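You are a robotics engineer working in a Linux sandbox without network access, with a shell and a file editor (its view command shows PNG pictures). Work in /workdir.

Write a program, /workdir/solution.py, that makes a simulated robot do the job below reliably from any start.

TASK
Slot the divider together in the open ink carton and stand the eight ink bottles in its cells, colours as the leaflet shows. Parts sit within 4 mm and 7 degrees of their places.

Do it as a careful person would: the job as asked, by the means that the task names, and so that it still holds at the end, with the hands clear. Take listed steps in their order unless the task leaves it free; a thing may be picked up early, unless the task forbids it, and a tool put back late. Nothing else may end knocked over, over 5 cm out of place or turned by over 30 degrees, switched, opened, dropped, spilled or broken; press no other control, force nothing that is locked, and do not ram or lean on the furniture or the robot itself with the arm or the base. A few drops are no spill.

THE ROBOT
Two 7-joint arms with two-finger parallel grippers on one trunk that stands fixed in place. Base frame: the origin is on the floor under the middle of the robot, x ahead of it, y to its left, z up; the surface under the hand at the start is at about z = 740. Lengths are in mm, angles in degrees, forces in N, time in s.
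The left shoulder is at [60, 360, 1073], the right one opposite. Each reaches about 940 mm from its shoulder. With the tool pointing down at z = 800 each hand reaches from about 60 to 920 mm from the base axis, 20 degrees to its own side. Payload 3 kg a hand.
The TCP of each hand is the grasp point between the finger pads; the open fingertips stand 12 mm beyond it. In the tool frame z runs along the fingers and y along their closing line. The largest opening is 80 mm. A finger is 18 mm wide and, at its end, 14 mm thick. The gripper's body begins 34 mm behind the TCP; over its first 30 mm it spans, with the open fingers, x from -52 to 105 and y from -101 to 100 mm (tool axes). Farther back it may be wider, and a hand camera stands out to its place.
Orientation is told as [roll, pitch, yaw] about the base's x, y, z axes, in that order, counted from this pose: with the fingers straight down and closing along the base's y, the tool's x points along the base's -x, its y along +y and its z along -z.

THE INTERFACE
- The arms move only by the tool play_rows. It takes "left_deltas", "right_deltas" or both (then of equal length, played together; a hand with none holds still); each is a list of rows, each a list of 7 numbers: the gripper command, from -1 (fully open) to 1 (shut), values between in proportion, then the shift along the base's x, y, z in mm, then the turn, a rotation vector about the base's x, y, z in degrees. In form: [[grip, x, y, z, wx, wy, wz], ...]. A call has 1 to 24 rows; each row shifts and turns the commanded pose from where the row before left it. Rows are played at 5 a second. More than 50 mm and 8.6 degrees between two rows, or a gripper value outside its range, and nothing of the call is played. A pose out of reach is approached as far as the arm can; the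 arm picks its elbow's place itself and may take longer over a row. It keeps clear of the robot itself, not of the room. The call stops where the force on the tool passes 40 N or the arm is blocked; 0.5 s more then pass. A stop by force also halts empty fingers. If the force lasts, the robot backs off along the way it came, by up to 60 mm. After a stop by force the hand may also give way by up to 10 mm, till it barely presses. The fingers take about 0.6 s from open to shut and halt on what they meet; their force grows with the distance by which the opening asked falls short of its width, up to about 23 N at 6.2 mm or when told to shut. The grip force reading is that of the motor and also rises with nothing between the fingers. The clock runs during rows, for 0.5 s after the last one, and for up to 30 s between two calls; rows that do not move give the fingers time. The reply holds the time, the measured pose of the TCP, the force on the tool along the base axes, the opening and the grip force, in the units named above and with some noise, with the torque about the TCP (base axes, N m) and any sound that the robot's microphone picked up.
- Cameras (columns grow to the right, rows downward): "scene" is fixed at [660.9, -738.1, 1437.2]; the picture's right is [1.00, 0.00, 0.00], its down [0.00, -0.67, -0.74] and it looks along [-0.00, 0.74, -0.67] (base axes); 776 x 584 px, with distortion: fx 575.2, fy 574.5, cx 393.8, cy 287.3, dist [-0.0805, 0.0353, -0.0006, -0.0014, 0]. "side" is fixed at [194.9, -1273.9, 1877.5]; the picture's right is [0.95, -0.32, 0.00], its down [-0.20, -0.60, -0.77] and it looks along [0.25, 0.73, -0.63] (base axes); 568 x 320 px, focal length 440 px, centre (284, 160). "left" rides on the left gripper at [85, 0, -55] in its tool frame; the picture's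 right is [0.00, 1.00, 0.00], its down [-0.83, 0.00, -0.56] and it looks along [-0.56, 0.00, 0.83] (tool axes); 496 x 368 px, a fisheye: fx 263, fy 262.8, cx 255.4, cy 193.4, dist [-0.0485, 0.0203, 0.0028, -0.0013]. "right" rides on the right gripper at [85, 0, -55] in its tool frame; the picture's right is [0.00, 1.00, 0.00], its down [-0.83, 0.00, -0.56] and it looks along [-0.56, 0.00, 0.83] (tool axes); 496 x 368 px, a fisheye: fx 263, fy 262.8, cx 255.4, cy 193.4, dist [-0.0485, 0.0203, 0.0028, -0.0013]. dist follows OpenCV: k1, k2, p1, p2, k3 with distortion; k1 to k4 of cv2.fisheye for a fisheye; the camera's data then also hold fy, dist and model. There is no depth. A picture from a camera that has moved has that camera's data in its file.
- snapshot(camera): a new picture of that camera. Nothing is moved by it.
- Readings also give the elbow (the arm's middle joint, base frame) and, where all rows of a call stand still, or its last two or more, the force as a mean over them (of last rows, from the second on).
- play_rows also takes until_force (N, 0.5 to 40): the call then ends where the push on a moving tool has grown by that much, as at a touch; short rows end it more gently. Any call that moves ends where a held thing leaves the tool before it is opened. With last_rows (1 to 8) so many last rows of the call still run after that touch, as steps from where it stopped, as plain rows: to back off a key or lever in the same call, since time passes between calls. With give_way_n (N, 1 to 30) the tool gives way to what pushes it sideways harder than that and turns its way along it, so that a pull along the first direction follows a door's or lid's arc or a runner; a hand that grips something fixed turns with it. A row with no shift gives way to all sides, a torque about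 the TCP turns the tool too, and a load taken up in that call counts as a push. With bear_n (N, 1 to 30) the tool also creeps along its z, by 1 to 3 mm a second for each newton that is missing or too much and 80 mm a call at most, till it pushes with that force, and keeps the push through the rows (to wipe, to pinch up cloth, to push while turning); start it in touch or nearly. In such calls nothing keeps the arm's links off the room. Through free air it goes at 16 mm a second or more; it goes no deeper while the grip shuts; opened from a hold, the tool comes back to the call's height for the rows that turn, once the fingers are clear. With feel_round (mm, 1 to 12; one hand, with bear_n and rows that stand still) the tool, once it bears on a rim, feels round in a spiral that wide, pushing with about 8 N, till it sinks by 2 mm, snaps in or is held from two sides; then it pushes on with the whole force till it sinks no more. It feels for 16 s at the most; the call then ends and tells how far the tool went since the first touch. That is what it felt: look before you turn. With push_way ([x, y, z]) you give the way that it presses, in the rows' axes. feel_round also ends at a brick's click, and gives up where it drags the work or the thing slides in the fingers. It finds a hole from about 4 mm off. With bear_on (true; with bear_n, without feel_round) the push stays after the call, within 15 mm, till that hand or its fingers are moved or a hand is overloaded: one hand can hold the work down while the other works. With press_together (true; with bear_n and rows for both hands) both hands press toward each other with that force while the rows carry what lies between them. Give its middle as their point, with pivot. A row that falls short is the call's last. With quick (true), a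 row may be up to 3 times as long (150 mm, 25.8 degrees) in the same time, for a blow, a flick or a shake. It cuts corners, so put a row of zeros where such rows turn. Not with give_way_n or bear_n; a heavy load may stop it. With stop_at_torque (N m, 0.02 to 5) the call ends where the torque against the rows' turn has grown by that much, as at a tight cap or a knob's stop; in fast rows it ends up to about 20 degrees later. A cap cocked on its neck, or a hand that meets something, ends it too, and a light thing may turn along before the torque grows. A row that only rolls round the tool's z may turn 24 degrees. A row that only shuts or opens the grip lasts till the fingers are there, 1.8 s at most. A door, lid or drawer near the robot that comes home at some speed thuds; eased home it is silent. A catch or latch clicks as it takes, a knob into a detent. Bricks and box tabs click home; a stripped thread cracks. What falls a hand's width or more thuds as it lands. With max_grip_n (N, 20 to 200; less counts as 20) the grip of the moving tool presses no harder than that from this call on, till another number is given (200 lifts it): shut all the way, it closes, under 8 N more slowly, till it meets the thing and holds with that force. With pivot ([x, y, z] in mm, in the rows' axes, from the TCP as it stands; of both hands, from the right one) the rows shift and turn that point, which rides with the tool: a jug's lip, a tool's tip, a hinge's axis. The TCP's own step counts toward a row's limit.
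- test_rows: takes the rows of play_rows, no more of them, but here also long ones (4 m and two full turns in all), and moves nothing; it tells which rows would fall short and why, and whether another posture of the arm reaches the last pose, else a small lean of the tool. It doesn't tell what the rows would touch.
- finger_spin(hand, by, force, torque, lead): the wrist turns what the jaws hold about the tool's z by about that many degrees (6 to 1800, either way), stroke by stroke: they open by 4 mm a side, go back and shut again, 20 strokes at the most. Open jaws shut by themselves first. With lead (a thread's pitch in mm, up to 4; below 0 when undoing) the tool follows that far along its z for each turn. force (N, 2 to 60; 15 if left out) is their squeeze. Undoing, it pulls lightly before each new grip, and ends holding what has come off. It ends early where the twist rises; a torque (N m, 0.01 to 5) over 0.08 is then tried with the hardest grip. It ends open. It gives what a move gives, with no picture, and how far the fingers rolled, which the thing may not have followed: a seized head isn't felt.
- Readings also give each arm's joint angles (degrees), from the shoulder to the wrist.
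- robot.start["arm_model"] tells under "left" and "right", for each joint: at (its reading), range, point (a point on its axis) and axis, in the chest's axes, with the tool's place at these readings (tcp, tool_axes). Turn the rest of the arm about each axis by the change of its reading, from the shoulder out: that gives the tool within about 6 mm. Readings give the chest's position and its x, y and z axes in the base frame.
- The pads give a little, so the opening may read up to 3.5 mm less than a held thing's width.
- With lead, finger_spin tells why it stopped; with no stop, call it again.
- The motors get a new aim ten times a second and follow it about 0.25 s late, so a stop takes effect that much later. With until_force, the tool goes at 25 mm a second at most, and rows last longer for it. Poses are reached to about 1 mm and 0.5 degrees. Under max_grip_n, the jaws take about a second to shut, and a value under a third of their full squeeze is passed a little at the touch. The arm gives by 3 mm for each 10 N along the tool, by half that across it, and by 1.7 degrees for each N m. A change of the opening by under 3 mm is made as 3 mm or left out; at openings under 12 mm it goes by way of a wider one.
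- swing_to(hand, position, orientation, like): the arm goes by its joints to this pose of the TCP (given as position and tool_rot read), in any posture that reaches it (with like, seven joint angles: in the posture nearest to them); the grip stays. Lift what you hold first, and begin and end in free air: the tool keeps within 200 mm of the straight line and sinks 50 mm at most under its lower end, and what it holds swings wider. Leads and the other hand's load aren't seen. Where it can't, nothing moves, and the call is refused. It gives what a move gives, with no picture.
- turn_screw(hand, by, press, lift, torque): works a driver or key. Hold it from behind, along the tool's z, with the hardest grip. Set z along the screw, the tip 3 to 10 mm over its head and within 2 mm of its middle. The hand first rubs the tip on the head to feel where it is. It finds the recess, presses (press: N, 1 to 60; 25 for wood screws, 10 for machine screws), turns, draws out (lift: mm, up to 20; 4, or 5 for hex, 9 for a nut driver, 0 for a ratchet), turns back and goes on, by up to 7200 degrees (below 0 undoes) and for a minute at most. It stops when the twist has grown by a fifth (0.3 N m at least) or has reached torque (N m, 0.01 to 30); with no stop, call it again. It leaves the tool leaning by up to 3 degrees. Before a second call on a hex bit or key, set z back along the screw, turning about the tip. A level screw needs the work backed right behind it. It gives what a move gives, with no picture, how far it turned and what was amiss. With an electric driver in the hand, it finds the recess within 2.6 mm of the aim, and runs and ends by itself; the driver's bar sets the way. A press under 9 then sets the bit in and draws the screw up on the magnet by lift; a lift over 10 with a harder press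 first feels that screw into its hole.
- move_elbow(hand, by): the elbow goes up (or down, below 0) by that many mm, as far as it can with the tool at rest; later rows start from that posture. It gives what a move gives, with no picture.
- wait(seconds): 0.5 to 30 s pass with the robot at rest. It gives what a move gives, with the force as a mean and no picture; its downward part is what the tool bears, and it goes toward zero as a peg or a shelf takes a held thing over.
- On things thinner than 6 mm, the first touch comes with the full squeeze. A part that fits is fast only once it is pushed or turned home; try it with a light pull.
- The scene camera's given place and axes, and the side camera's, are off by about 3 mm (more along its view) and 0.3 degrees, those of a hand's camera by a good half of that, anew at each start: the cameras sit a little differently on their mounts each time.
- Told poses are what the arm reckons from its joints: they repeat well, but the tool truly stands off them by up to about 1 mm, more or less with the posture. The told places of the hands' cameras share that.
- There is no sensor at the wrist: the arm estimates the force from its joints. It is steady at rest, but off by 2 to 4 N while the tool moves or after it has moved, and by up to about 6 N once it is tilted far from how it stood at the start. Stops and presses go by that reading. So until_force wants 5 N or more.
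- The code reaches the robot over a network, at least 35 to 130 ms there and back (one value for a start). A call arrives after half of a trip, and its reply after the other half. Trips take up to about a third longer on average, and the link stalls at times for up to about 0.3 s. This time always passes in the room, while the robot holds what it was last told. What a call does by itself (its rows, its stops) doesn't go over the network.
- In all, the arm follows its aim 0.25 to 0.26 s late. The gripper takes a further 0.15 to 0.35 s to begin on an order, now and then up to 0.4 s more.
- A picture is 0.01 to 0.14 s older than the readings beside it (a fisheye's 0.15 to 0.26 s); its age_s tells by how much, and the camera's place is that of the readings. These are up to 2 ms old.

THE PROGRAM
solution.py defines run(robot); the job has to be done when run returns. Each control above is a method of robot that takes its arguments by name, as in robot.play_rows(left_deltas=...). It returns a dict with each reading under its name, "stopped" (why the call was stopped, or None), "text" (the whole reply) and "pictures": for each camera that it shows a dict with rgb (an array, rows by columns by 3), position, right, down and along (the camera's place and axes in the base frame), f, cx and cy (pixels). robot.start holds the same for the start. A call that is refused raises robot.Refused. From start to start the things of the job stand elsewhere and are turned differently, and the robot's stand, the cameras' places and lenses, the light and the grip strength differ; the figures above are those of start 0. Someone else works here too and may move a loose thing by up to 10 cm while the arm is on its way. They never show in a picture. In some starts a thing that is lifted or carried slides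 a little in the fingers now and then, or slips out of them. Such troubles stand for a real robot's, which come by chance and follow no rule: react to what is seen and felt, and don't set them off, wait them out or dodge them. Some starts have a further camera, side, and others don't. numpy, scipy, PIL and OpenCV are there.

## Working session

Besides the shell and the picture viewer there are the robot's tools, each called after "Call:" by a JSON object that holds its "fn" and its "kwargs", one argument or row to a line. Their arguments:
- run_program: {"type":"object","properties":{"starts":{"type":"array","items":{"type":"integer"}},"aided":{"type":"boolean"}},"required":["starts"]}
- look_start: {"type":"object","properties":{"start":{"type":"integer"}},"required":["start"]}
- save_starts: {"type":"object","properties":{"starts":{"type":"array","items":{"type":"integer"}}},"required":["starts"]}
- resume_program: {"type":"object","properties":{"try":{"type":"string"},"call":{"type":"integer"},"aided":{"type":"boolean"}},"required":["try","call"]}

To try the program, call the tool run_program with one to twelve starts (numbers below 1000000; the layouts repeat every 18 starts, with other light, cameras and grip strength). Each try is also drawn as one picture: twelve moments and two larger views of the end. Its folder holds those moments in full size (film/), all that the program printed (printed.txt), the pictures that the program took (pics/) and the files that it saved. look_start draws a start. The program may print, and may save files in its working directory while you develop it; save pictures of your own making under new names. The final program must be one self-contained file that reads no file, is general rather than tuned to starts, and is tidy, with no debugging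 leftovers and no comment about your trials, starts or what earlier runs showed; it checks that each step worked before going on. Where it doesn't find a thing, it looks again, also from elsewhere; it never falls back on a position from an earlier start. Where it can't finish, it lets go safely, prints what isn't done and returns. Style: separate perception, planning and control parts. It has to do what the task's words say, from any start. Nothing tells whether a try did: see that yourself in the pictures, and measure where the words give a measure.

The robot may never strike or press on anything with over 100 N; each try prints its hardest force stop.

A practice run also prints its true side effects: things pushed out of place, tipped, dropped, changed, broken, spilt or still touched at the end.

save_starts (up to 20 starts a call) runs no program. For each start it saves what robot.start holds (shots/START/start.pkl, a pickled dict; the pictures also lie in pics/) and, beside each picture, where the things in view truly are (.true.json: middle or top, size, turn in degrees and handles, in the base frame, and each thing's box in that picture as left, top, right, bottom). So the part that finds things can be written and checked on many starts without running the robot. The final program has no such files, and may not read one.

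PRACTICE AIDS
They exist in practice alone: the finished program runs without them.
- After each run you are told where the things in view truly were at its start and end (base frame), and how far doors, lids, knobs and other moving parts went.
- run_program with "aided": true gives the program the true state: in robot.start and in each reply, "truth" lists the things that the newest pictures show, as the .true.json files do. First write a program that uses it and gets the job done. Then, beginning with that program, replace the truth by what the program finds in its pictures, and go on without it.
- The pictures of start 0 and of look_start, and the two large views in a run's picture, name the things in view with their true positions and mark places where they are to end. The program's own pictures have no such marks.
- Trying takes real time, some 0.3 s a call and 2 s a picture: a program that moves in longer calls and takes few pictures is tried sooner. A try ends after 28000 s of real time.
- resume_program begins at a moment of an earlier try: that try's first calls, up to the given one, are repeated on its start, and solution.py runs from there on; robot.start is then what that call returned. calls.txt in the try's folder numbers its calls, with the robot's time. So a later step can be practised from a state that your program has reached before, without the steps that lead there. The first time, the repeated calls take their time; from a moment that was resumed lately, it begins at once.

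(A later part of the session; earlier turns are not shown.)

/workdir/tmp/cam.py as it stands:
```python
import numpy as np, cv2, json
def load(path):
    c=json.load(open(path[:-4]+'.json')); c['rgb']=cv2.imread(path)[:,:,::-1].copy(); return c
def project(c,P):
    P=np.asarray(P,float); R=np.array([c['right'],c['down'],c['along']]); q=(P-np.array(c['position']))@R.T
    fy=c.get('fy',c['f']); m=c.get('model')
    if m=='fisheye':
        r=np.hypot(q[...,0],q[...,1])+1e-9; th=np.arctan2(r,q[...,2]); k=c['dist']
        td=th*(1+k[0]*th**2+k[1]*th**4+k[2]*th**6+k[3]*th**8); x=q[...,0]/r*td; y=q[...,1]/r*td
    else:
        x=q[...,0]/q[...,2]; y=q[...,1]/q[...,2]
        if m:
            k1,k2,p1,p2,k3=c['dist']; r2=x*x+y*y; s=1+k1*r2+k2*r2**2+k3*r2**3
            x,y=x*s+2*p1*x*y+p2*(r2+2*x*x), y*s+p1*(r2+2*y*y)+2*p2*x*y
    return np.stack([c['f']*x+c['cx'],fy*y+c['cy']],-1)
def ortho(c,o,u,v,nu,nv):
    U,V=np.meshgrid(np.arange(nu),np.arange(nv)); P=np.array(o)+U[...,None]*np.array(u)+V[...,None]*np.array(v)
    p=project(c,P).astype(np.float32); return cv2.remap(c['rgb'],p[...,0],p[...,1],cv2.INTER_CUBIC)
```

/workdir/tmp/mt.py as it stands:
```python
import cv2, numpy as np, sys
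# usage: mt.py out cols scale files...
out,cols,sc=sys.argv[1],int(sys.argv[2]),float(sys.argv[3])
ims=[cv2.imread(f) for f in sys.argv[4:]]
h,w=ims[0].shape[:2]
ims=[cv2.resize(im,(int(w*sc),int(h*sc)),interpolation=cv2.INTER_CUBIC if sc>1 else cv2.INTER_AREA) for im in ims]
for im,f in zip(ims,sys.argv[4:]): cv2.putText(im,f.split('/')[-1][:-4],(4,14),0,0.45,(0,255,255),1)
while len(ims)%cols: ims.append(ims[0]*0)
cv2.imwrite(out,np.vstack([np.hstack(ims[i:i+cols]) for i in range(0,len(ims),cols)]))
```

View /workdir/tmp/a.png

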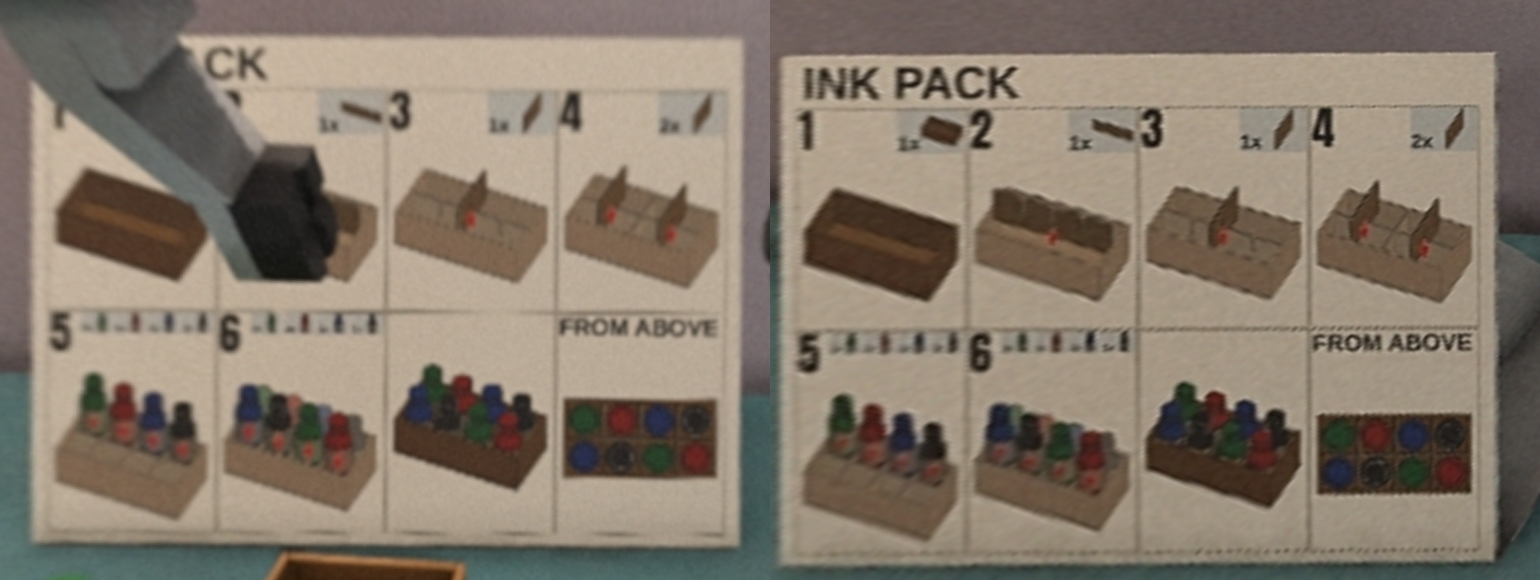

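View /workdir/runs/002_start0/film.png

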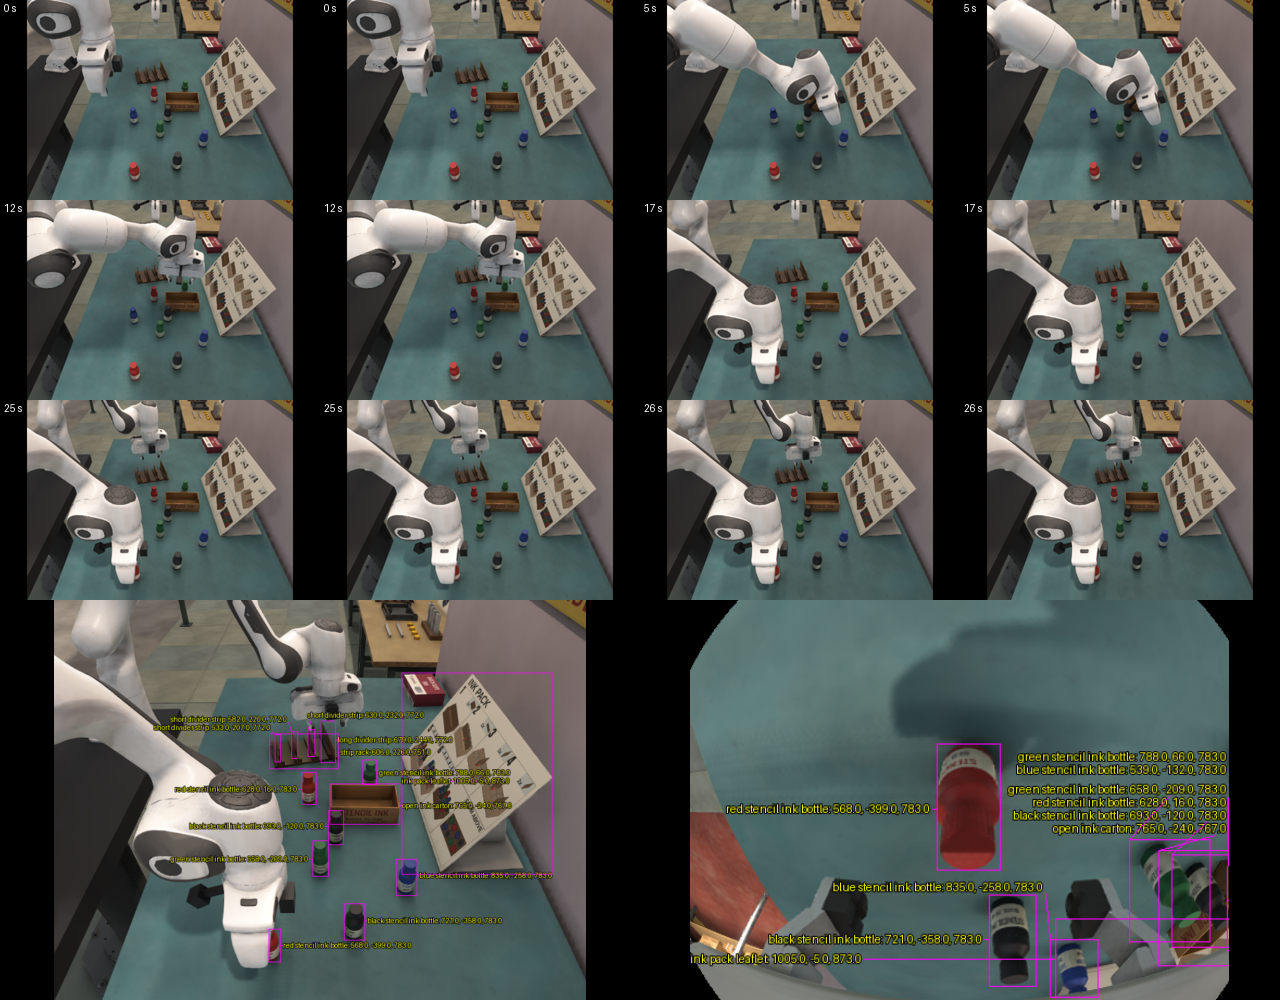

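```bash
cd /workdir; cat > tmp/base.py <<'E'
import numpy as np, json
from scipy.spatial.transform import Rotation as Rot
R0=np.diag([-1.,1,-1])
def rot(rpy): return Rot.from_euler('xyz',rpy,degrees=True)
class A:
    def __init__(s,robot):
        s.r=robot; s.last=robot.start; s.g={'left':-1,'right':-1}
        s.cmd={h:(np.array(s.last[h+'_position']),rot(s.last[h+'_tool_rot'])) for h in s.g}
    def show(s,h,tag=''):
        l=s.last; print(tag,h,l[h+'_position'],l[h+'_tool_rot'],'F',l[h+'_wrist_force'],'o',l[h+'_opening'],l[h+'_grasp_force'],l['stopped'],l['time'])
    def go(s,h,p,rpy,g=None,step=45,hold=1,**kw):
        p0,r0=s.cmd[h]
        d=np.array(p)-p0; w=(rot(rpy)*r0.inv()).as_rotvec(degrees=True)
        n=int(max(1,np.ceil(np.linalg.norm(d)/step),np.ceil(np.linalg.norm(w)/8)))
        if g is not None: s.g[h]=g
        rows=[[s.g[h],*(d/n),*(w/n)]]*n+[[s.g[h],0,0,0,0,0,0]]*hold
        s.cmd[h]=(np.array(p,float),rot(rpy))
        for i in range(0,len(rows),24):
            s.last=s.r.play_rows(**{h+'_deltas':[list(map(float,x)) for x in rows[i:i+24]]},**kw)
            if s.last['stopped']:
                s.cmd[h]=(np.array(s.last[h+'_position']),rot(s.last[h+'_tool_rot'])); print(s.last['text']); break
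        s.show(h,f'{np.round(p,1).tolist()} {np.round(rpy,1).tolist()} ->')
    def grip(s,h,g,**kw):
        s.g[h]=g; s.last=s.r.play_rows(**{h+'_deltas':[[g,0,0,0,0,0,0]]},**kw); s.show(h,f'grip {g}')
    def snap(s,c):
        r=s.r.snapshot(camera=c); return r
def op(w): return 1-w/40
E
cat tmp/base.py - > solution.py <<'E'
def run(robot):
    a=A(robot)
    # start 17: carton [613,-4] -98, long [687,191] -108, shorts [544,236],[591,221],[639,206]
    a.go('left',[687,191,900],[0,0,-108],g=op(25))
    for i in range(2): a.go('left',[687,191,900],[0,0,-108])
    for d in [.3,.6,.9,.6,.3,0]: a.go('left',[687+d,191+d,900+d],[0,0,-108+d/3])
    a.go('left',[687,191,830],[0,0,-108]); a.snap('left')
    a.go('left',[687,191,795],[0,0,-108],step=15); a.snap('left')
    a.grip('left',1); print(a.last['text']); a.snap('left')
    a.go('left',[687,191,900],[0,0,-108],step=20); a.snap('left')
    a.go('left',[600,60,1000],[0,0,0]); a.snap('left')
    # right camera looks along +y at the strip
    a.go('right',[600,-250,1000],[0,0,90])
    a.go('right',[600,-120,930],[0,-40,90]); a.snap('right')
    a.go('right',[600,-60,930],[0,-40,90]); a.snap('right')
    a.go('right',[600,-150,930],[0,-40,90])
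    a.go('left',[600,60,1000],[0,0,-90]); a.snap('right')
    a.go('right',[600,-90,930],[0,-40,90]); a.snap('right')
    a.go('right',[600,-250,1000],[0,0,90])
    a.go('right',[500,-350,1000],[0,0,0])
    a.go('left',[613,-4,900],[0,0,-98]); a.snap('left')
    a.go('left',[613,-4,850],[0,0,-98]); a.snap('left')
E
```

```text
(no output)
```

Call:
{"fn": "run_program", "kwargs": {
  "starts": [17]
}}

```text
start 17: the program ran to its end; ended at 41 s after 35 calls; force stops 0; side effects: ink long is still touched; picture: runs/003_start17/film.png
truly, at the start (base frame, mm): open ink carton middle [613.0, -4.0, 767.0], turned -98.0 degrees; long divider strip middle [687.0, 191.0, 772.0], turned -108.0 degrees; short divider strip middle [544.0, 236.0, 772.0], turned -108.0 degrees; short divider strip middle [591.0, 221.0, 772.0], turned -108.0 degrees; short divider strip middle [639.0, 206.0, 772.0], turned -108.0 degrees; black stencil ink bottle middle [705.0, -422.0, 783.0], turned -1.0 degrees; black stencil ink bottle middle [733.0, -95.0, 783.0], turned 120.0 degrees; blue stencil ink bottle middle [664.0, -203.0, 783.0], turned 156.0 degrees; blue stencil ink bottle middle [790.0, -185.0, 783.0], turned 170.0 degrees; red stencil ink bottle middle [649.0, -283.0, 783.0], turned -55.0 degrees; red stencil ink bottle middle [759.0, -294.0, 783.0], turned 151.0 degrees; green stencil ink bottle middle [516.0, -361.0, 783.0], turned 127.0 degrees; green stencil ink bottle middle [815.0, -363.0, 783.0], turned -112.0 degrees; strip rack middle [615.0, 214.0, 751.0], turned -108.0 degrees
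truly, at the end (base frame, mm): open ink carton middle [613.0, -4.0, 767.0], turned -98.0 degrees; long divider strip middle [614.0, -4.0, 826.0], turned -98.0 degrees; short divider strip middle [544.0, 236.0, 772.0], turned -108.0 degrees; short divider strip middle [591.0, 221.0, 772.0], turned -108.0 degrees; short divider strip middle [639.0, 206.0, 772.0], turned -108.0 degrees; black stencil ink bottle middle [705.0, -422.0, 783.0], turned -1.0 degrees; black stencil ink bottle middle [733.0, -95.0, 783.0], turned 120.0 degrees; blue stencil ink bottle middle [664.0, -203.0, 783.0], turned 156.0 degrees; blue stencil ink bottle middle [790.0, -185.0, 783.0], turned 170.0 degrees; red stencil ink bottle middle [649.0, -283.0, 783.0], turned -55.0 degrees; red stencil ink bottle middle [759.0, -294.0, 783.0], turned 151.0 degrees; green stencil ink bottle middle [516.0, -361.0, 783.0], turned 127.0 degrees; green stencil ink bottle middle [815.0, -363.0, 783.0], turned -112.0 degrees; strip rack middle [615.0, 214.0, 751.0], turned -108.0 degrees; ink pack leaflet middle [974.0, -62.0, 873.0], turned -101.0 degrees
 -1.7] o 25.0 0.0 None 12.6
[687, 191, 795] [0, 0, -108] -> left [688.0, 191.5, 794.6] [-0.1, 0.2, -107.9] F [-1.9, -0.3, -1.5] o 25.0 0.1 None 14.1
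grip 1 left [687.5, 191.4, 794.8] [-0.1, 0.2, -107.8] F [-1.4, -0.5, -1.1] o 2.5 31.8 None 15.3
time: 15.3
left_position: [687.5, 191.4, 794.8]
left_tool_rot: [-0.1, 0.2, -107.8]
left_wrist_force: [-1.4, -0.5, -1.1]
left_mean force: [-1.48, -0.4, -1.45]
left_ft_torque: [-0.24, -0.18, -0.05]
left_opening: 2.5
left_grasp_force: 31.8
left_joint angles: [5.3, 40.8, 10.3, 103.0, -11.5, 37.3, -85.5]
left_elbow: [326.1, 321.0, 1258.9]
right_position: [487.2, -341.4, 1030.3]
right_tool_rot: [0.0, 0.0, 0.0]
right_wrist_force: [1.2, 1.7, -2.3]
right_mean force: [1.24, 1.73, -2.3]
right_ft_torque: [-0.1, 0.06, 0.21]
right_opening: 80.0
right_grasp_force: 0.0
right_joint angles: [2.8, -17.8, -0.3, 144.3, -0.1, 53.6, 2.6]
right_elbow: [41.9, -360.8, 1398.8]
left joints allow a turn about the tool's z of: [140.0, -240.0]
chest position: [-0.1, -0.2, 1073.0]
chest axes: [[1.0, 0.0, 0.0], [0.0, 1.0, 0.0], [0.0, 0.0, 1.0]]
[687, 191, 900] [0, 0, -108] -> left [687.5, 191.5, 899.5] [-0.1, 0.2, -107.9] F [-0.5, -0.4, -1.8] o 2.5 32.0 None 17.4
[600, 60, 1000] [0, 0, 0] -> left [600.4, 60.1, 998.5] [-0.2, 0.1, -0.2] F [-1.3, 0.0, -1.3] o 2.5 32.4 None 21.0
[600, -250, 1000] [0, 0, 90] -> right [599.8, -250.3, 1000.4] [-0.1, -0.2, 90.2] F [0.6, 3.2, -4.3] o 80.0 0.0 None 24.3
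[600, -120, 930] [0, -40, 90] -> right [600.3, -120.0, 930.9] [-0.3, -39.9, 90.1] F [1.1, 0.6, -1.6] o 80.0 0.0 None 26.1
[600, -60, 930] [0, -40, 90] -> right [599.5, -59.7, 930.9] [-0.2, -39.9, 90.1] F [2.3, 0.5, -1.8] o 80.0 0.1 None 27.3
[600, -150, 930] [0, -40, 90] -> right [600.1, -150.1, 930.7] [-0.3, -39.9, 90.1] F [0.8, 0.9, -0.9] o 80.0 0.1 None 28.6
[600, 60, 1000] [0, 0, -90] -> left [600.7, 59.9, 998.7] [0.0, 0.1, -89.7] F [-1.3, 1.0, -2.8] o 2.5 31.6 None 31.8
[600, -90, 930] [0, -40, 90] -> right [600.0, -90.1, 930.8] [-0.2, -39.9, 90.1] F [-0.9, 0.5, -3.7] o 80.0 0.0 None 33.0
[600, -250, 1000] [0, 0, 90] -> right [599.9, -250.3, 1000.4] [-0.1, 0.1, 89.8] F [1.8, 1.3, -3.2] o 80.0 0.1 None 34.9
[500, -350, 1000] [0, 0, 0] -> right [500.2, -349.6, 1000.9] [-0.1, -0.2, 0.0] F [0.2, 0.4, -2.4] o 80.0 0.1 None 38.1
[613, -4, 900] [0, 0, -98] -> left [613.1, -4.7, 899.1] [-0.1, -0.1, -98.1] F [-1.4, 0.2, -1.4] o 2.5 31.9 None 39.6
[613, -4, 850] [0, 0, -98] -> left [613.6, -3.6, 848.6] [-0.1, -0.1, -98.1] F [-1.4, -0.1, -1.0] o 2.5 31.9 None 40.9
```

```bash
cd /workdir; head -11 runs/003_start17/printed.txt | cut -c1-200; python3 tmp/mt.py tmp/a.png 4 1 $(ls runs/003_start17/pics/*.png | grep -v 000_)
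```

```text
[687, 191, 900] [0, 0, -108] -> left [687.3, 191.1, 899.7] [-0.2, 0.2, -108.0] F [-1.9, -0.7, -1.4] o 25.0 0.1 None 3.6
[687, 191, 900] [0, 0, -108] -> left [687.3, 191.1, 899.7] [-0.1, 0.2, -107.9] F [-1.6, -0.7, -1.5] o 25.0 0.1 None 4.6
[687, 191, 900] [0, 0, -108] -> left [687.3, 191.1, 899.7] [-0.1, 0.2, -107.9] F [-1.6, -0.8, -1.3] o 25.0 0.0 None 5.5
[687.3, 191.3, 900.3] [0.0, 0.0, -107.9] -> left [688.1, 191.9, 899.6] [-0.1, 0.2, -107.9] F [-1.6, -0.9, -1.0] o 25.0 0.1 None 6.5
[687.6, 191.6, 900.6] [0.0, 0.0, -107.8] -> left [688.1, 191.8, 899.6] [-0.1, 0.2, -107.9] F [-1.5, -1.0, -1.0] o 25.0 0.0 None 7.5
[687.9, 191.9, 900.9] [0.0, 0.0, -107.7] -> left [688.5, 192.9, 900.6] [-0.1, 0.2, -107.9] F [-1.1, -1.2, -1.0] o 25.0 0.0 None 8.5
[687.6, 191.6, 900.6] [0.0, 0.0, -107.8] -> left [687.9, 191.4, 899.5] [-0.1, 0.2, -107.9] F [-1.0, -0.5, -0.2] o 25.0 0.1 None 9.5
[687.3, 191.3, 900.3] [0.0, 0.0, -107.9] -> left [687.9, 191.5, 899.5] [-0.1, 0.2, -107.9] F [-1.0, -0.5, -0.1] o 25.0 0.2 None 10.4
[687, 191, 900] [0.0, 0.0, -108.0] -> left [687.9, 191.5, 899.5] [-0.1, 0.2, -107.9] F [-0.9, -0.7, -0.1] o 25.0 0.1 None 11.4
[687, 191, 830] [0, 0, -108] -> left [687.6, 192.0, 829.0] [-0.1, 0.2, -107.9] F [-1.2, -0.4, -1.7] o 25.0 0.0 None 12.6
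[687, 191, 795] [0, 0, -108] -> left [688.0, 191.5, 794.6] [-0.1, 0.2, -107.9] F [-1.9, -0.3, -1.5] o 25.0 0.1 None 14.1
```

View /workdir/tmp/a.png

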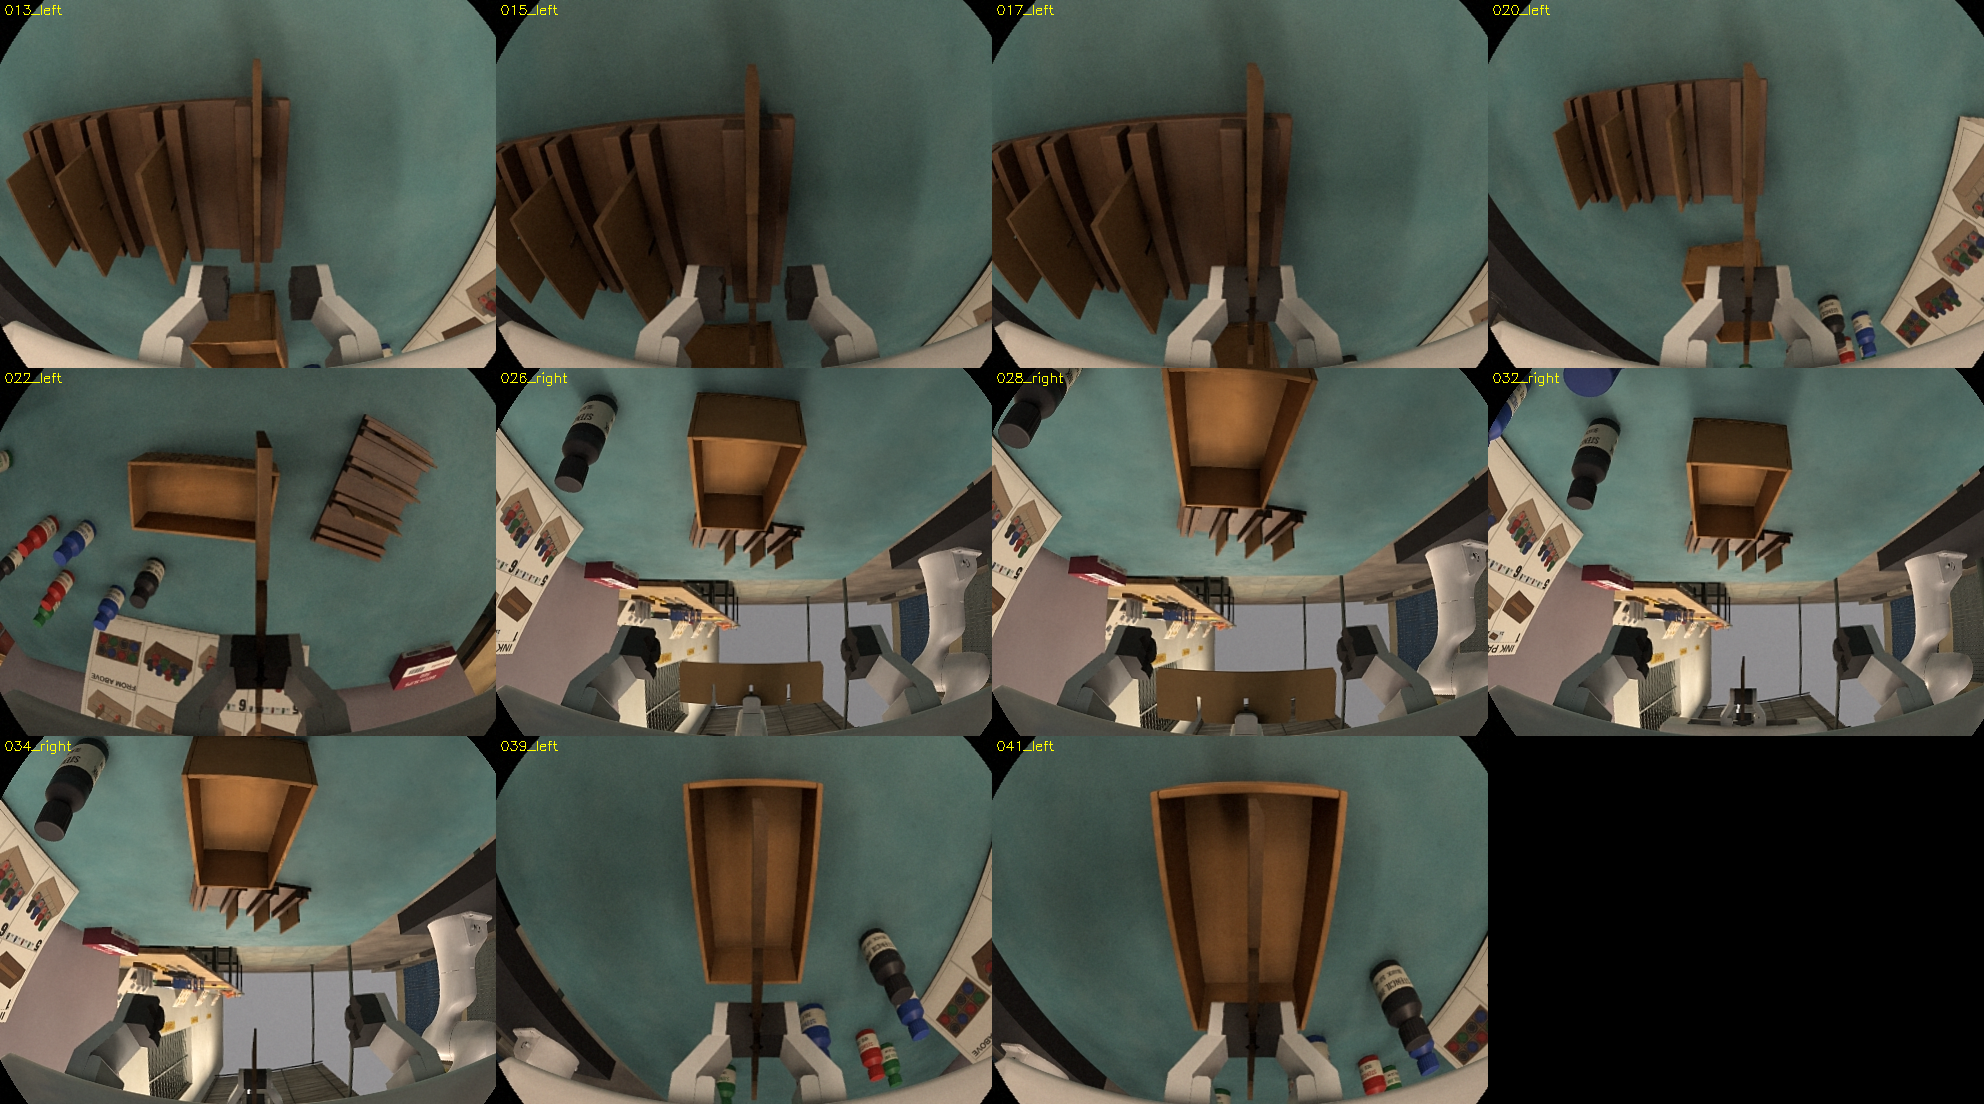

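```bash
cd /workdir; cat > tmp/l.py <<'E'
import sys; sys.path.insert(0,'tmp')
from cam import *
def grid(im,s,step=10):
    im=np.clip(im.astype(float)*1.5,0,255).astype(np.uint8)
    for i in range(0,im.shape[1],int(s*step)): im[:6,i]=(255,255,0); im[::10,i]=(255,255,0)
    for i in range(0,im.shape[0],int(s*step)): im[i,:6]=(255,255,0); im[i,::10]=(255,255,0)
    return im
s=8
c=load('runs/003_start17/pics/028_right.png')
a=grid(ortho(c,[510.4,58.6,1018.5],[1/s,0,0],[0,0,-1/s],180*s,80*s),s)
c=load('runs/003_start17/pics/041_left.png')
y=np.radians(-98);u=np.array([np.cos(y),np.sin(y),0]);v=np.array([np.sin(y),-np.cos(y),0])
b=grid(ortho(c,np.array([613,-4,794])-90*u-50*v,u/s,v/s,180*s,100*s),s)
cv2.imwrite('tmp/a.png',np.vstack([a,b])[:,:,::-1])
E
python3 tmp/l.py
```

```text
(no output)
```

View /workdir/tmp/a.png

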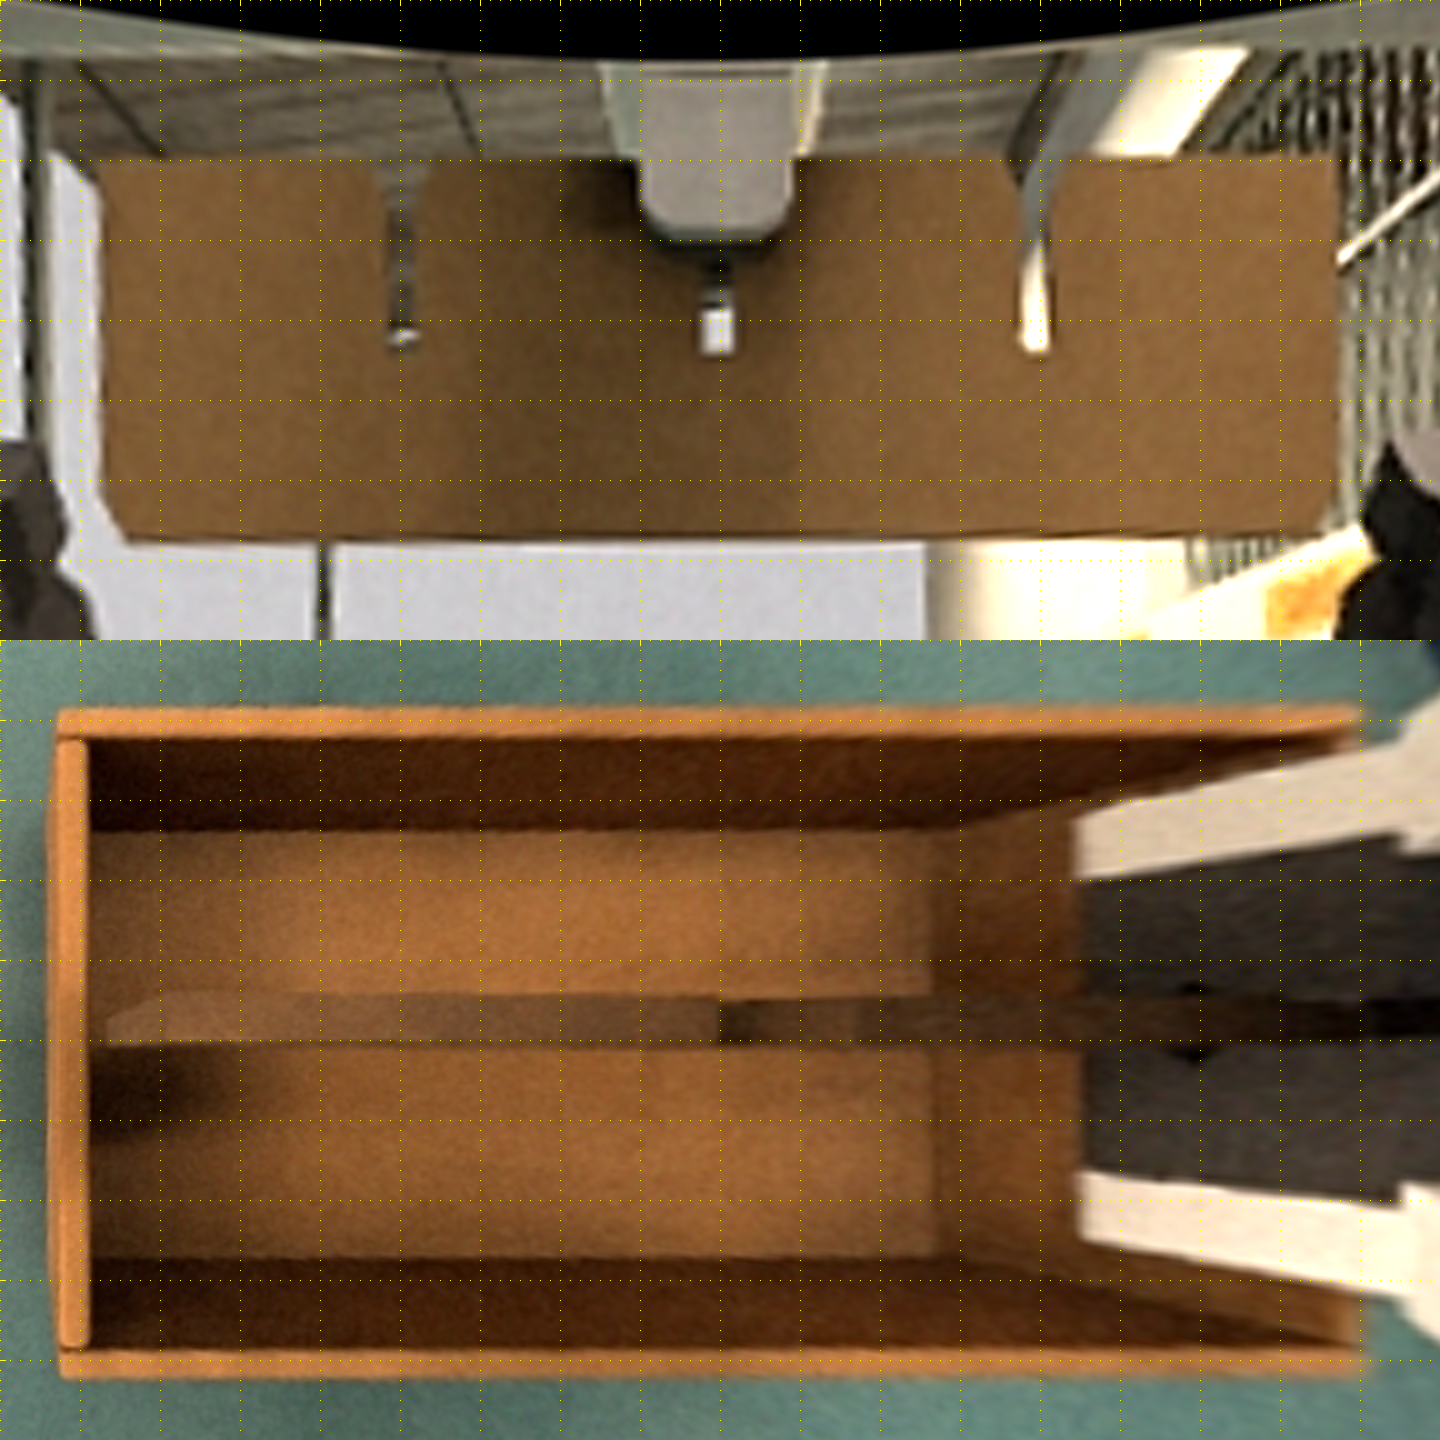

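```bash
cd /workdir; cat tmp/base.py - > solution.py <<'E'
def run(robot):
    a=A(robot)
    C=np.array([613,-4.]); y=np.radians(-98); u=np.array([np.cos(y),np.sin(y)]); v=np.array([-u[1],u[0]])
    a.go('left',[687,191,900],[0,0,-108],g=op(25))
    a.go('left',[687,191,795],[0,0,-108],step=15)
    a.grip('left',1)
    a.go('left',[687,191,900],[0,0,-108],step=20)
    a.go('left',[*C,900],[0,0,-98])
    a.go('left',[*C,850],[0,0,-98])
    for z in [835,820,805,797]: a.go('left',[*C,z],[0,0,-98],step=4,until_force=8)
    a.snap('left')
    a.go('left',[*C,785],[0,0,-98],step=1,until_force=6); a.snap('left')
    a.grip('left',op(14)); a.snap('left')
    a.go('left',[*C,850],[0,0,-98],step=10); a.snap('left')
    for k,(S,off) in enumerate([((639,206),0),((591,221),40),((544,236),-40)]):
        a.go('left',[*S,880],[0,0,-108],g=op(25))
        a.go('left',[*S,797],[0,0,-108],step=15)
        a.grip('left',1)
        a.go('left',[*S,880],[0,0,-108],step=20)
        P=C+off*u
        a.go('left',[*P,880],[0,0,-8])
        a.go('left',[*P,848],[0,0,-8],step=10); a.snap('left')
        for z in [835,820,806]: a.go('left',[*P,z],[0,0,-8],step=3,until_force=10)
        a.snap('left')
        a.grip('left',op(14))
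        a.go('left',[*P,850],[0,0,-8],step=10); a.snap('left')
E
```

```text
(no output)
```

Call:
{"fn": "run_program", "kwargs": {
  "starts": [17]
}}

```text
start 17: the program ran to its end; ended at 88 s after 59 calls; force stops 0; side effects: none; picture: runs/004_start17/film.png
truly, at the start (base frame, mm): open ink carton middle [613.0, -4.0, 767.0], turned -98.0 degrees; long divider strip middle [687.0, 191.0, 772.0], turned -108.0 degrees; short divider strip middle [544.0, 236.0, 772.0], turned -108.0 degrees; short divider strip middle [591.0, 221.0, 772.0], turned -108.0 degrees; short divider strip middle [639.0, 206.0, 772.0], turned -108.0 degrees; black stencil ink bottle middle [705.0, -422.0, 783.0], turned -1.0 degrees; black stencil ink bottle middle [733.0, -95.0, 783.0], turned 120.0 degrees; blue stencil ink bottle middle [664.0, -203.0, 783.0], turned 156.0 degrees; blue stencil ink bottle middle [790.0, -185.0, 783.0], turned 170.0 degrees; red stencil ink bottle middle [649.0, -283.0, 783.0], turned -55.0 degrees; red stencil ink bottle middle [759.0, -294.0, 783.0], turned 151.0 degrees; green stencil ink bottle middle [516.0, -361.0, 783.0], turned 127.0 degrees; green stencil ink bottle middle [815.0, -363.0, 783.0], turned -112.0 degrees; strip rack middle [615.0, 214.0, 751.0], turned -108.0 degrees
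truly, at the end (base frame, mm): open ink carton middle [612.0, -4.0, 767.0], turned -97.0 degrees; long divider strip middle [612.0, -5.0, 768.0], turned -97.0 degrees; short divider strip middle [617.0, 35.0, 768.0], turned -7.0 degrees; short divider strip middle [607.0, -44.0, 768.0], turned -7.0 degrees; short divider strip middle [612.0, -4.0, 768.0], turned -8.0 degrees; black stencil ink bottle middle [705.0, -422.0, 783.0], turned -1.0 degrees; black stencil ink bottle middle [733.0, -95.0, 783.0], turned 120.0 degrees; blue stencil ink bottle middle [664.0, -203.0, 783.0], turned 156.0 degrees; blue stencil ink bottle middle [790.0, -185.0, 783.0], turned 170.0 degrees; red stencil ink bottle middle [649.0, -283.0, 783.0], turned -55.0 degrees; red stencil ink bottle middle [759.0, -294.0, 783.0], turned 151.0 degrees; green stencil ink bottle middle [516.0, -361.0, 783.0], turned 127.0 degrees; green stencil ink bottle middle [815.0, -363.0, 783.0], turned -112.0 degrees; strip rack middle [615.0, 214.0, 751.0], turned -108.0 degrees; ink pack leaflet middle [974.0, -62.0, 873.0], turned -101.0 degrees
5, 221.2, 880.7] [0.4, -0.1, -108.2] F [-1.1, -0.1, 1.4] o 25.0 0.1 None 47.3
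[591, 221, 797] [0, 0, -108] -> left [590.4, 220.8, 797.3] [0.4, -0.1, -108.1] F [-0.5, 0.4, -0.6] o 25.0 0.1 None 49.3
grip 1 left [590.4, 221.0, 797.4] [0.2, 0.1, -108.1] F [-0.1, 0.7, -1.4] o 2.2 32.4 None 50.5
[591, 221, 880] [0, 0, -108] -> left [589.9, 221.2, 880.2] [0.2, 0.1, -108.1] F [0.4, -1.6, -0.5] o 2.0 32.7 None 52.2
[607.4, -43.6, 880.0] [0, 0, -8] -> left [607.3, -44.2, 880.9] [0.2, -0.1, -8.0] F [-1.9, -0.4, -0.6] o 2.0 32.0 None 55.8
[607.4, -43.6, 848.0] [0, 0, -8] -> left [607.3, -44.2, 848.8] [0.3, 0.0, -8.0] F [-0.5, 0.4, -1.1] o 2.0 32.0 None 57.4
[607.4, -43.6, 835.0] [0, 0, -8] -> left [607.3, -44.3, 835.4] [0.4, 0.1, -8.0] F [-1.2, -0.3, 0.0] o 2.0 31.9 None 59.3
[607.4, -43.6, 820.0] [0, 0, -8] -> left [607.6, -44.3, 820.4] [0.4, 0.0, -8.0] F [0.8, -0.8, 1.5] o 2.0 32.5 None 61.0
[607.4, -43.6, 806.0] [0, 0, -8] -> left [607.4, -44.1, 806.6] [0.4, 0.0, -8.0] F [-0.2, 0.0, -0.7] o 2.0 32.3 None 62.8
grip 0.65 left [607.4, -44.1, 806.6] [0.4, 0.1, -8.0] F [-0.1, -0.2, -0.6] o 14.0 0.1 None 63.9
[607.4, -43.6, 850.0] [0, 0, -8] -> left [606.8, -44.4, 849.9] [0.4, 0.1, -8.0] F [0.1, -2.3, 0.3] o 14.0 0.1 None 65.7
[544, 236, 880] [0, 0, -108] -> left [543.0, 235.4, 880.1] [0.2, 0.2, -108.3] F [-1.7, -0.4, -0.7] o 25.0 0.0 None 69.1
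[544, 236, 797] [0, 0, -108] -> left [543.2, 235.2, 797.6] [0.2, 0.2, -108.3] F [-0.6, -0.6, 0.1] o 25.0 0.0 None 71.1
grip 1 left [543.2, 235.2, 797.7] [0.2, 0.2, -108.3] F [-0.6, -0.6, 0.5] o 2.0 32.0 None 72.3
[544, 236, 880] [0, 0, -108] -> left [543.5, 235.4, 880.2] [0.2, 0.2, -108.3] F [-0.8, -0.9, -2.4] o 2.0 32.0 None 74.0
[618.6, 35.6, 880.0] [0, 0, -8] -> left [617.7, 35.3, 880.2] [0.0, -0.2, -8.5] F [-0.5, 0.1, -0.3] o 2.0 32.3 None 77.4
[618.6, 35.6, 848.0] [0, 0, -8] -> left [617.8, 35.1, 848.4] [0.0, -0.2, -8.0] F [0.2, -0.2, -0.5] o 2.0 31.8 None 79.0
[618.6, 35.6, 835.0] [0, 0, -8] -> left [617.5, 35.0, 835.8] [0.0, -0.2, -8.0] F [0.4, 0.0, 0.0] o 2.0 32.1 None 80.9
[618.6, 35.6, 820.0] [0, 0, -8] -> left [617.2, 35.1, 820.5] [0.0, -0.2, -8.0] F [-1.0, -1.2, 0.2] o 2.0 31.8 None 82.7
[618.6, 35.6, 806.0] [0, 0, -8] -> left [617.5, 35.0, 806.4] [0.0, -0.2, -8.0] F [-0.6, -1.6, -0.4] o 2.0 32.1 None 84.4
grip 0.65 left [617.5, 35.0, 806.4] [0.0, -0.2, -8.0] F [-0.7, -1.5, -0.4] o 14.0 0.1 None 85.7
[618.6, 35.6, 850.0] [0, 0, -8] -> left [617.0, 35.0, 850.4] [0.0, -0.2, -8.0] F [-1.1, 1.1, 0.1] o 14.0 0.0 None 87.5
```

```bash
cd /workdir; grep -E "^\[|^grip|stop" runs/004_start17/printed.txt | sed -n 5,26p | cut -c1-170; python3 tmp/mt.py tmp/a.png 4 1 $(ls runs/004_start17/pics/*.png | grep -v 000_ | head -12)
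```

```text
[613.0, -4.0, 900.0] [0, 0, -98] -> left [613.1, -3.4, 899.5] [0.1, -0.2, -98.3] F [-2.4, 1.3, -2.0] o 2.5 32.0 None 10.7
[613.0, -4.0, 850.0] [0, 0, -98] -> left [613.5, -3.7, 849.5] [-0.1, -0.1, -97.9] F [-0.8, 0.5, -1.5] o 2.5 32.4 None 11.9
[613.0, -4.0, 835.0] [0, 0, -98] -> left [613.5, -3.3, 834.2] [-0.1, -0.1, -97.8] F [-1.0, -0.5, -0.8] o 2.5 31.7 None 13.5
[613.0, -4.0, 820.0] [0, 0, -98] -> left [613.9, -3.3, 818.9] [-0.1, -0.1, -97.8] F [-0.6, -0.1, -1.1] o 2.5 31.8 None 15.1
[613.0, -4.0, 805.0] [0, 0, -98] -> left [613.9, -3.4, 803.6] [-0.1, -0.1, -97.8] F [-0.6, -0.7, -0.7] o 2.5 31.8 None 16.6
[613.0, -4.0, 797.0] [0, 0, -98] -> left [614.0, -3.4, 796.3] [-0.1, -0.1, -97.8] F [-0.2, -0.2, -2.6] o 2.5 31.6 None 17.8
stopped in row 10 (left hand): the force on the tool changed by as much as was asked; the commanded pose now lies on the row's line, as far along as the tool got
[613.0, -4.0, 785.0] [0, 0, -98] -> left [614.3, -3.7, 790.9] [-0.1, 0.0, -97.8] F [-0.7, -1.1, -1.3] o 2.5 31.8 stopped in row 10 (left hand): the force on the tool chan
grip 0.65 left [614.3, -3.6, 790.8] [-0.1, 0.0, -97.8] F [-0.5, -1.0, -1.8] o 13.5 0.0 None 21.4
[613.0, -4.0, 850.0] [0, 0, -98] -> left [612.2, -3.3, 849.9] [0.0, -0.1, -98.3] F [1.1, -0.1, -1.1] o 13.5 0.0 None 23.5
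[639, 206, 880] [0, 0, -108] -> left [638.3, 206.4, 880.3] [0.4, 0.1, -108.2] F [-0.1, 0.5, -0.8] o 24.5 0.1 None 25.5
[639, 206, 797] [0, 0, -108] -> left [638.3, 206.6, 796.9] [0.3, 0.1, -108.2] F [-0.1, -1.2, -0.5] o 24.5 0.2 None 27.5
grip 1 left [638.3, 206.5, 797.0] [0.3, 0.1, -108.2] F [-0.2, -1.1, -0.4] o 2.2 32.4 None 28.6
[639, 206, 880] [0, 0, -108] -> left [638.5, 206.2, 880.5] [0.3, 0.1, -108.2] F [0.8, -1.5, -1.6] o 2.0 31.8 None 30.4
[613.0, -4.0, 880.0] [0, 0, -8] -> left [611.9, -4.2, 880.5] [0.4, -0.1, -8.5] F [1.2, 0.1, -0.6] o 2.0 32.1 None 33.8
[613.0, -4.0, 848.0] [0, 0, -8] -> left [612.3, -4.0, 848.4] [0.4, -0.1, -8.1] F [0.2, 0.0, 0.8] o 2.0 31.8 None 35.4
[613.0, -4.0, 835.0] [0, 0, -8] -> left [612.4, -4.1, 835.3] [0.4, -0.1, -8.1] F [-1.8, 1.0, 0.8] o 2.0 31.9 None 37.2
[613.0, -4.0, 820.0] [0, 0, -8] -> left [612.2, -3.9, 820.0] [0.4, -0.1, -8.1] F [-2.1, -0.1, -1.4] o 2.0 31.7 None 39.0
[613.0, -4.0, 806.0] [0, 0, -8] -> left [612.2, -3.8, 806.8] [0.4, -0.1, -8.1] F [-1.6, 0.7, -0.3] o 2.0 31.7 None 40.8
grip 0.65 left [612.2, -3.8, 806.5] [0.4, -0.1, -8.1] F [-0.8, 0.1, -0.3] o 14.0 0.0 None 42.0
[613.0, -4.0, 850.0] [0, 0, -8] -> left [612.4, -3.9, 850.7] [0.4, -0.1, -8.1] F [-0.3, 0.1, -1.2] o 14.0 0.0 None 43.8
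[591, 221, 880] [0, 0, -108] -> left [590.5, 221.2, 880.7] [0.4, -0.1, -108.2] F [-1.1, -0.1, 1.4] o 25.0 0.1 None 47.3
```

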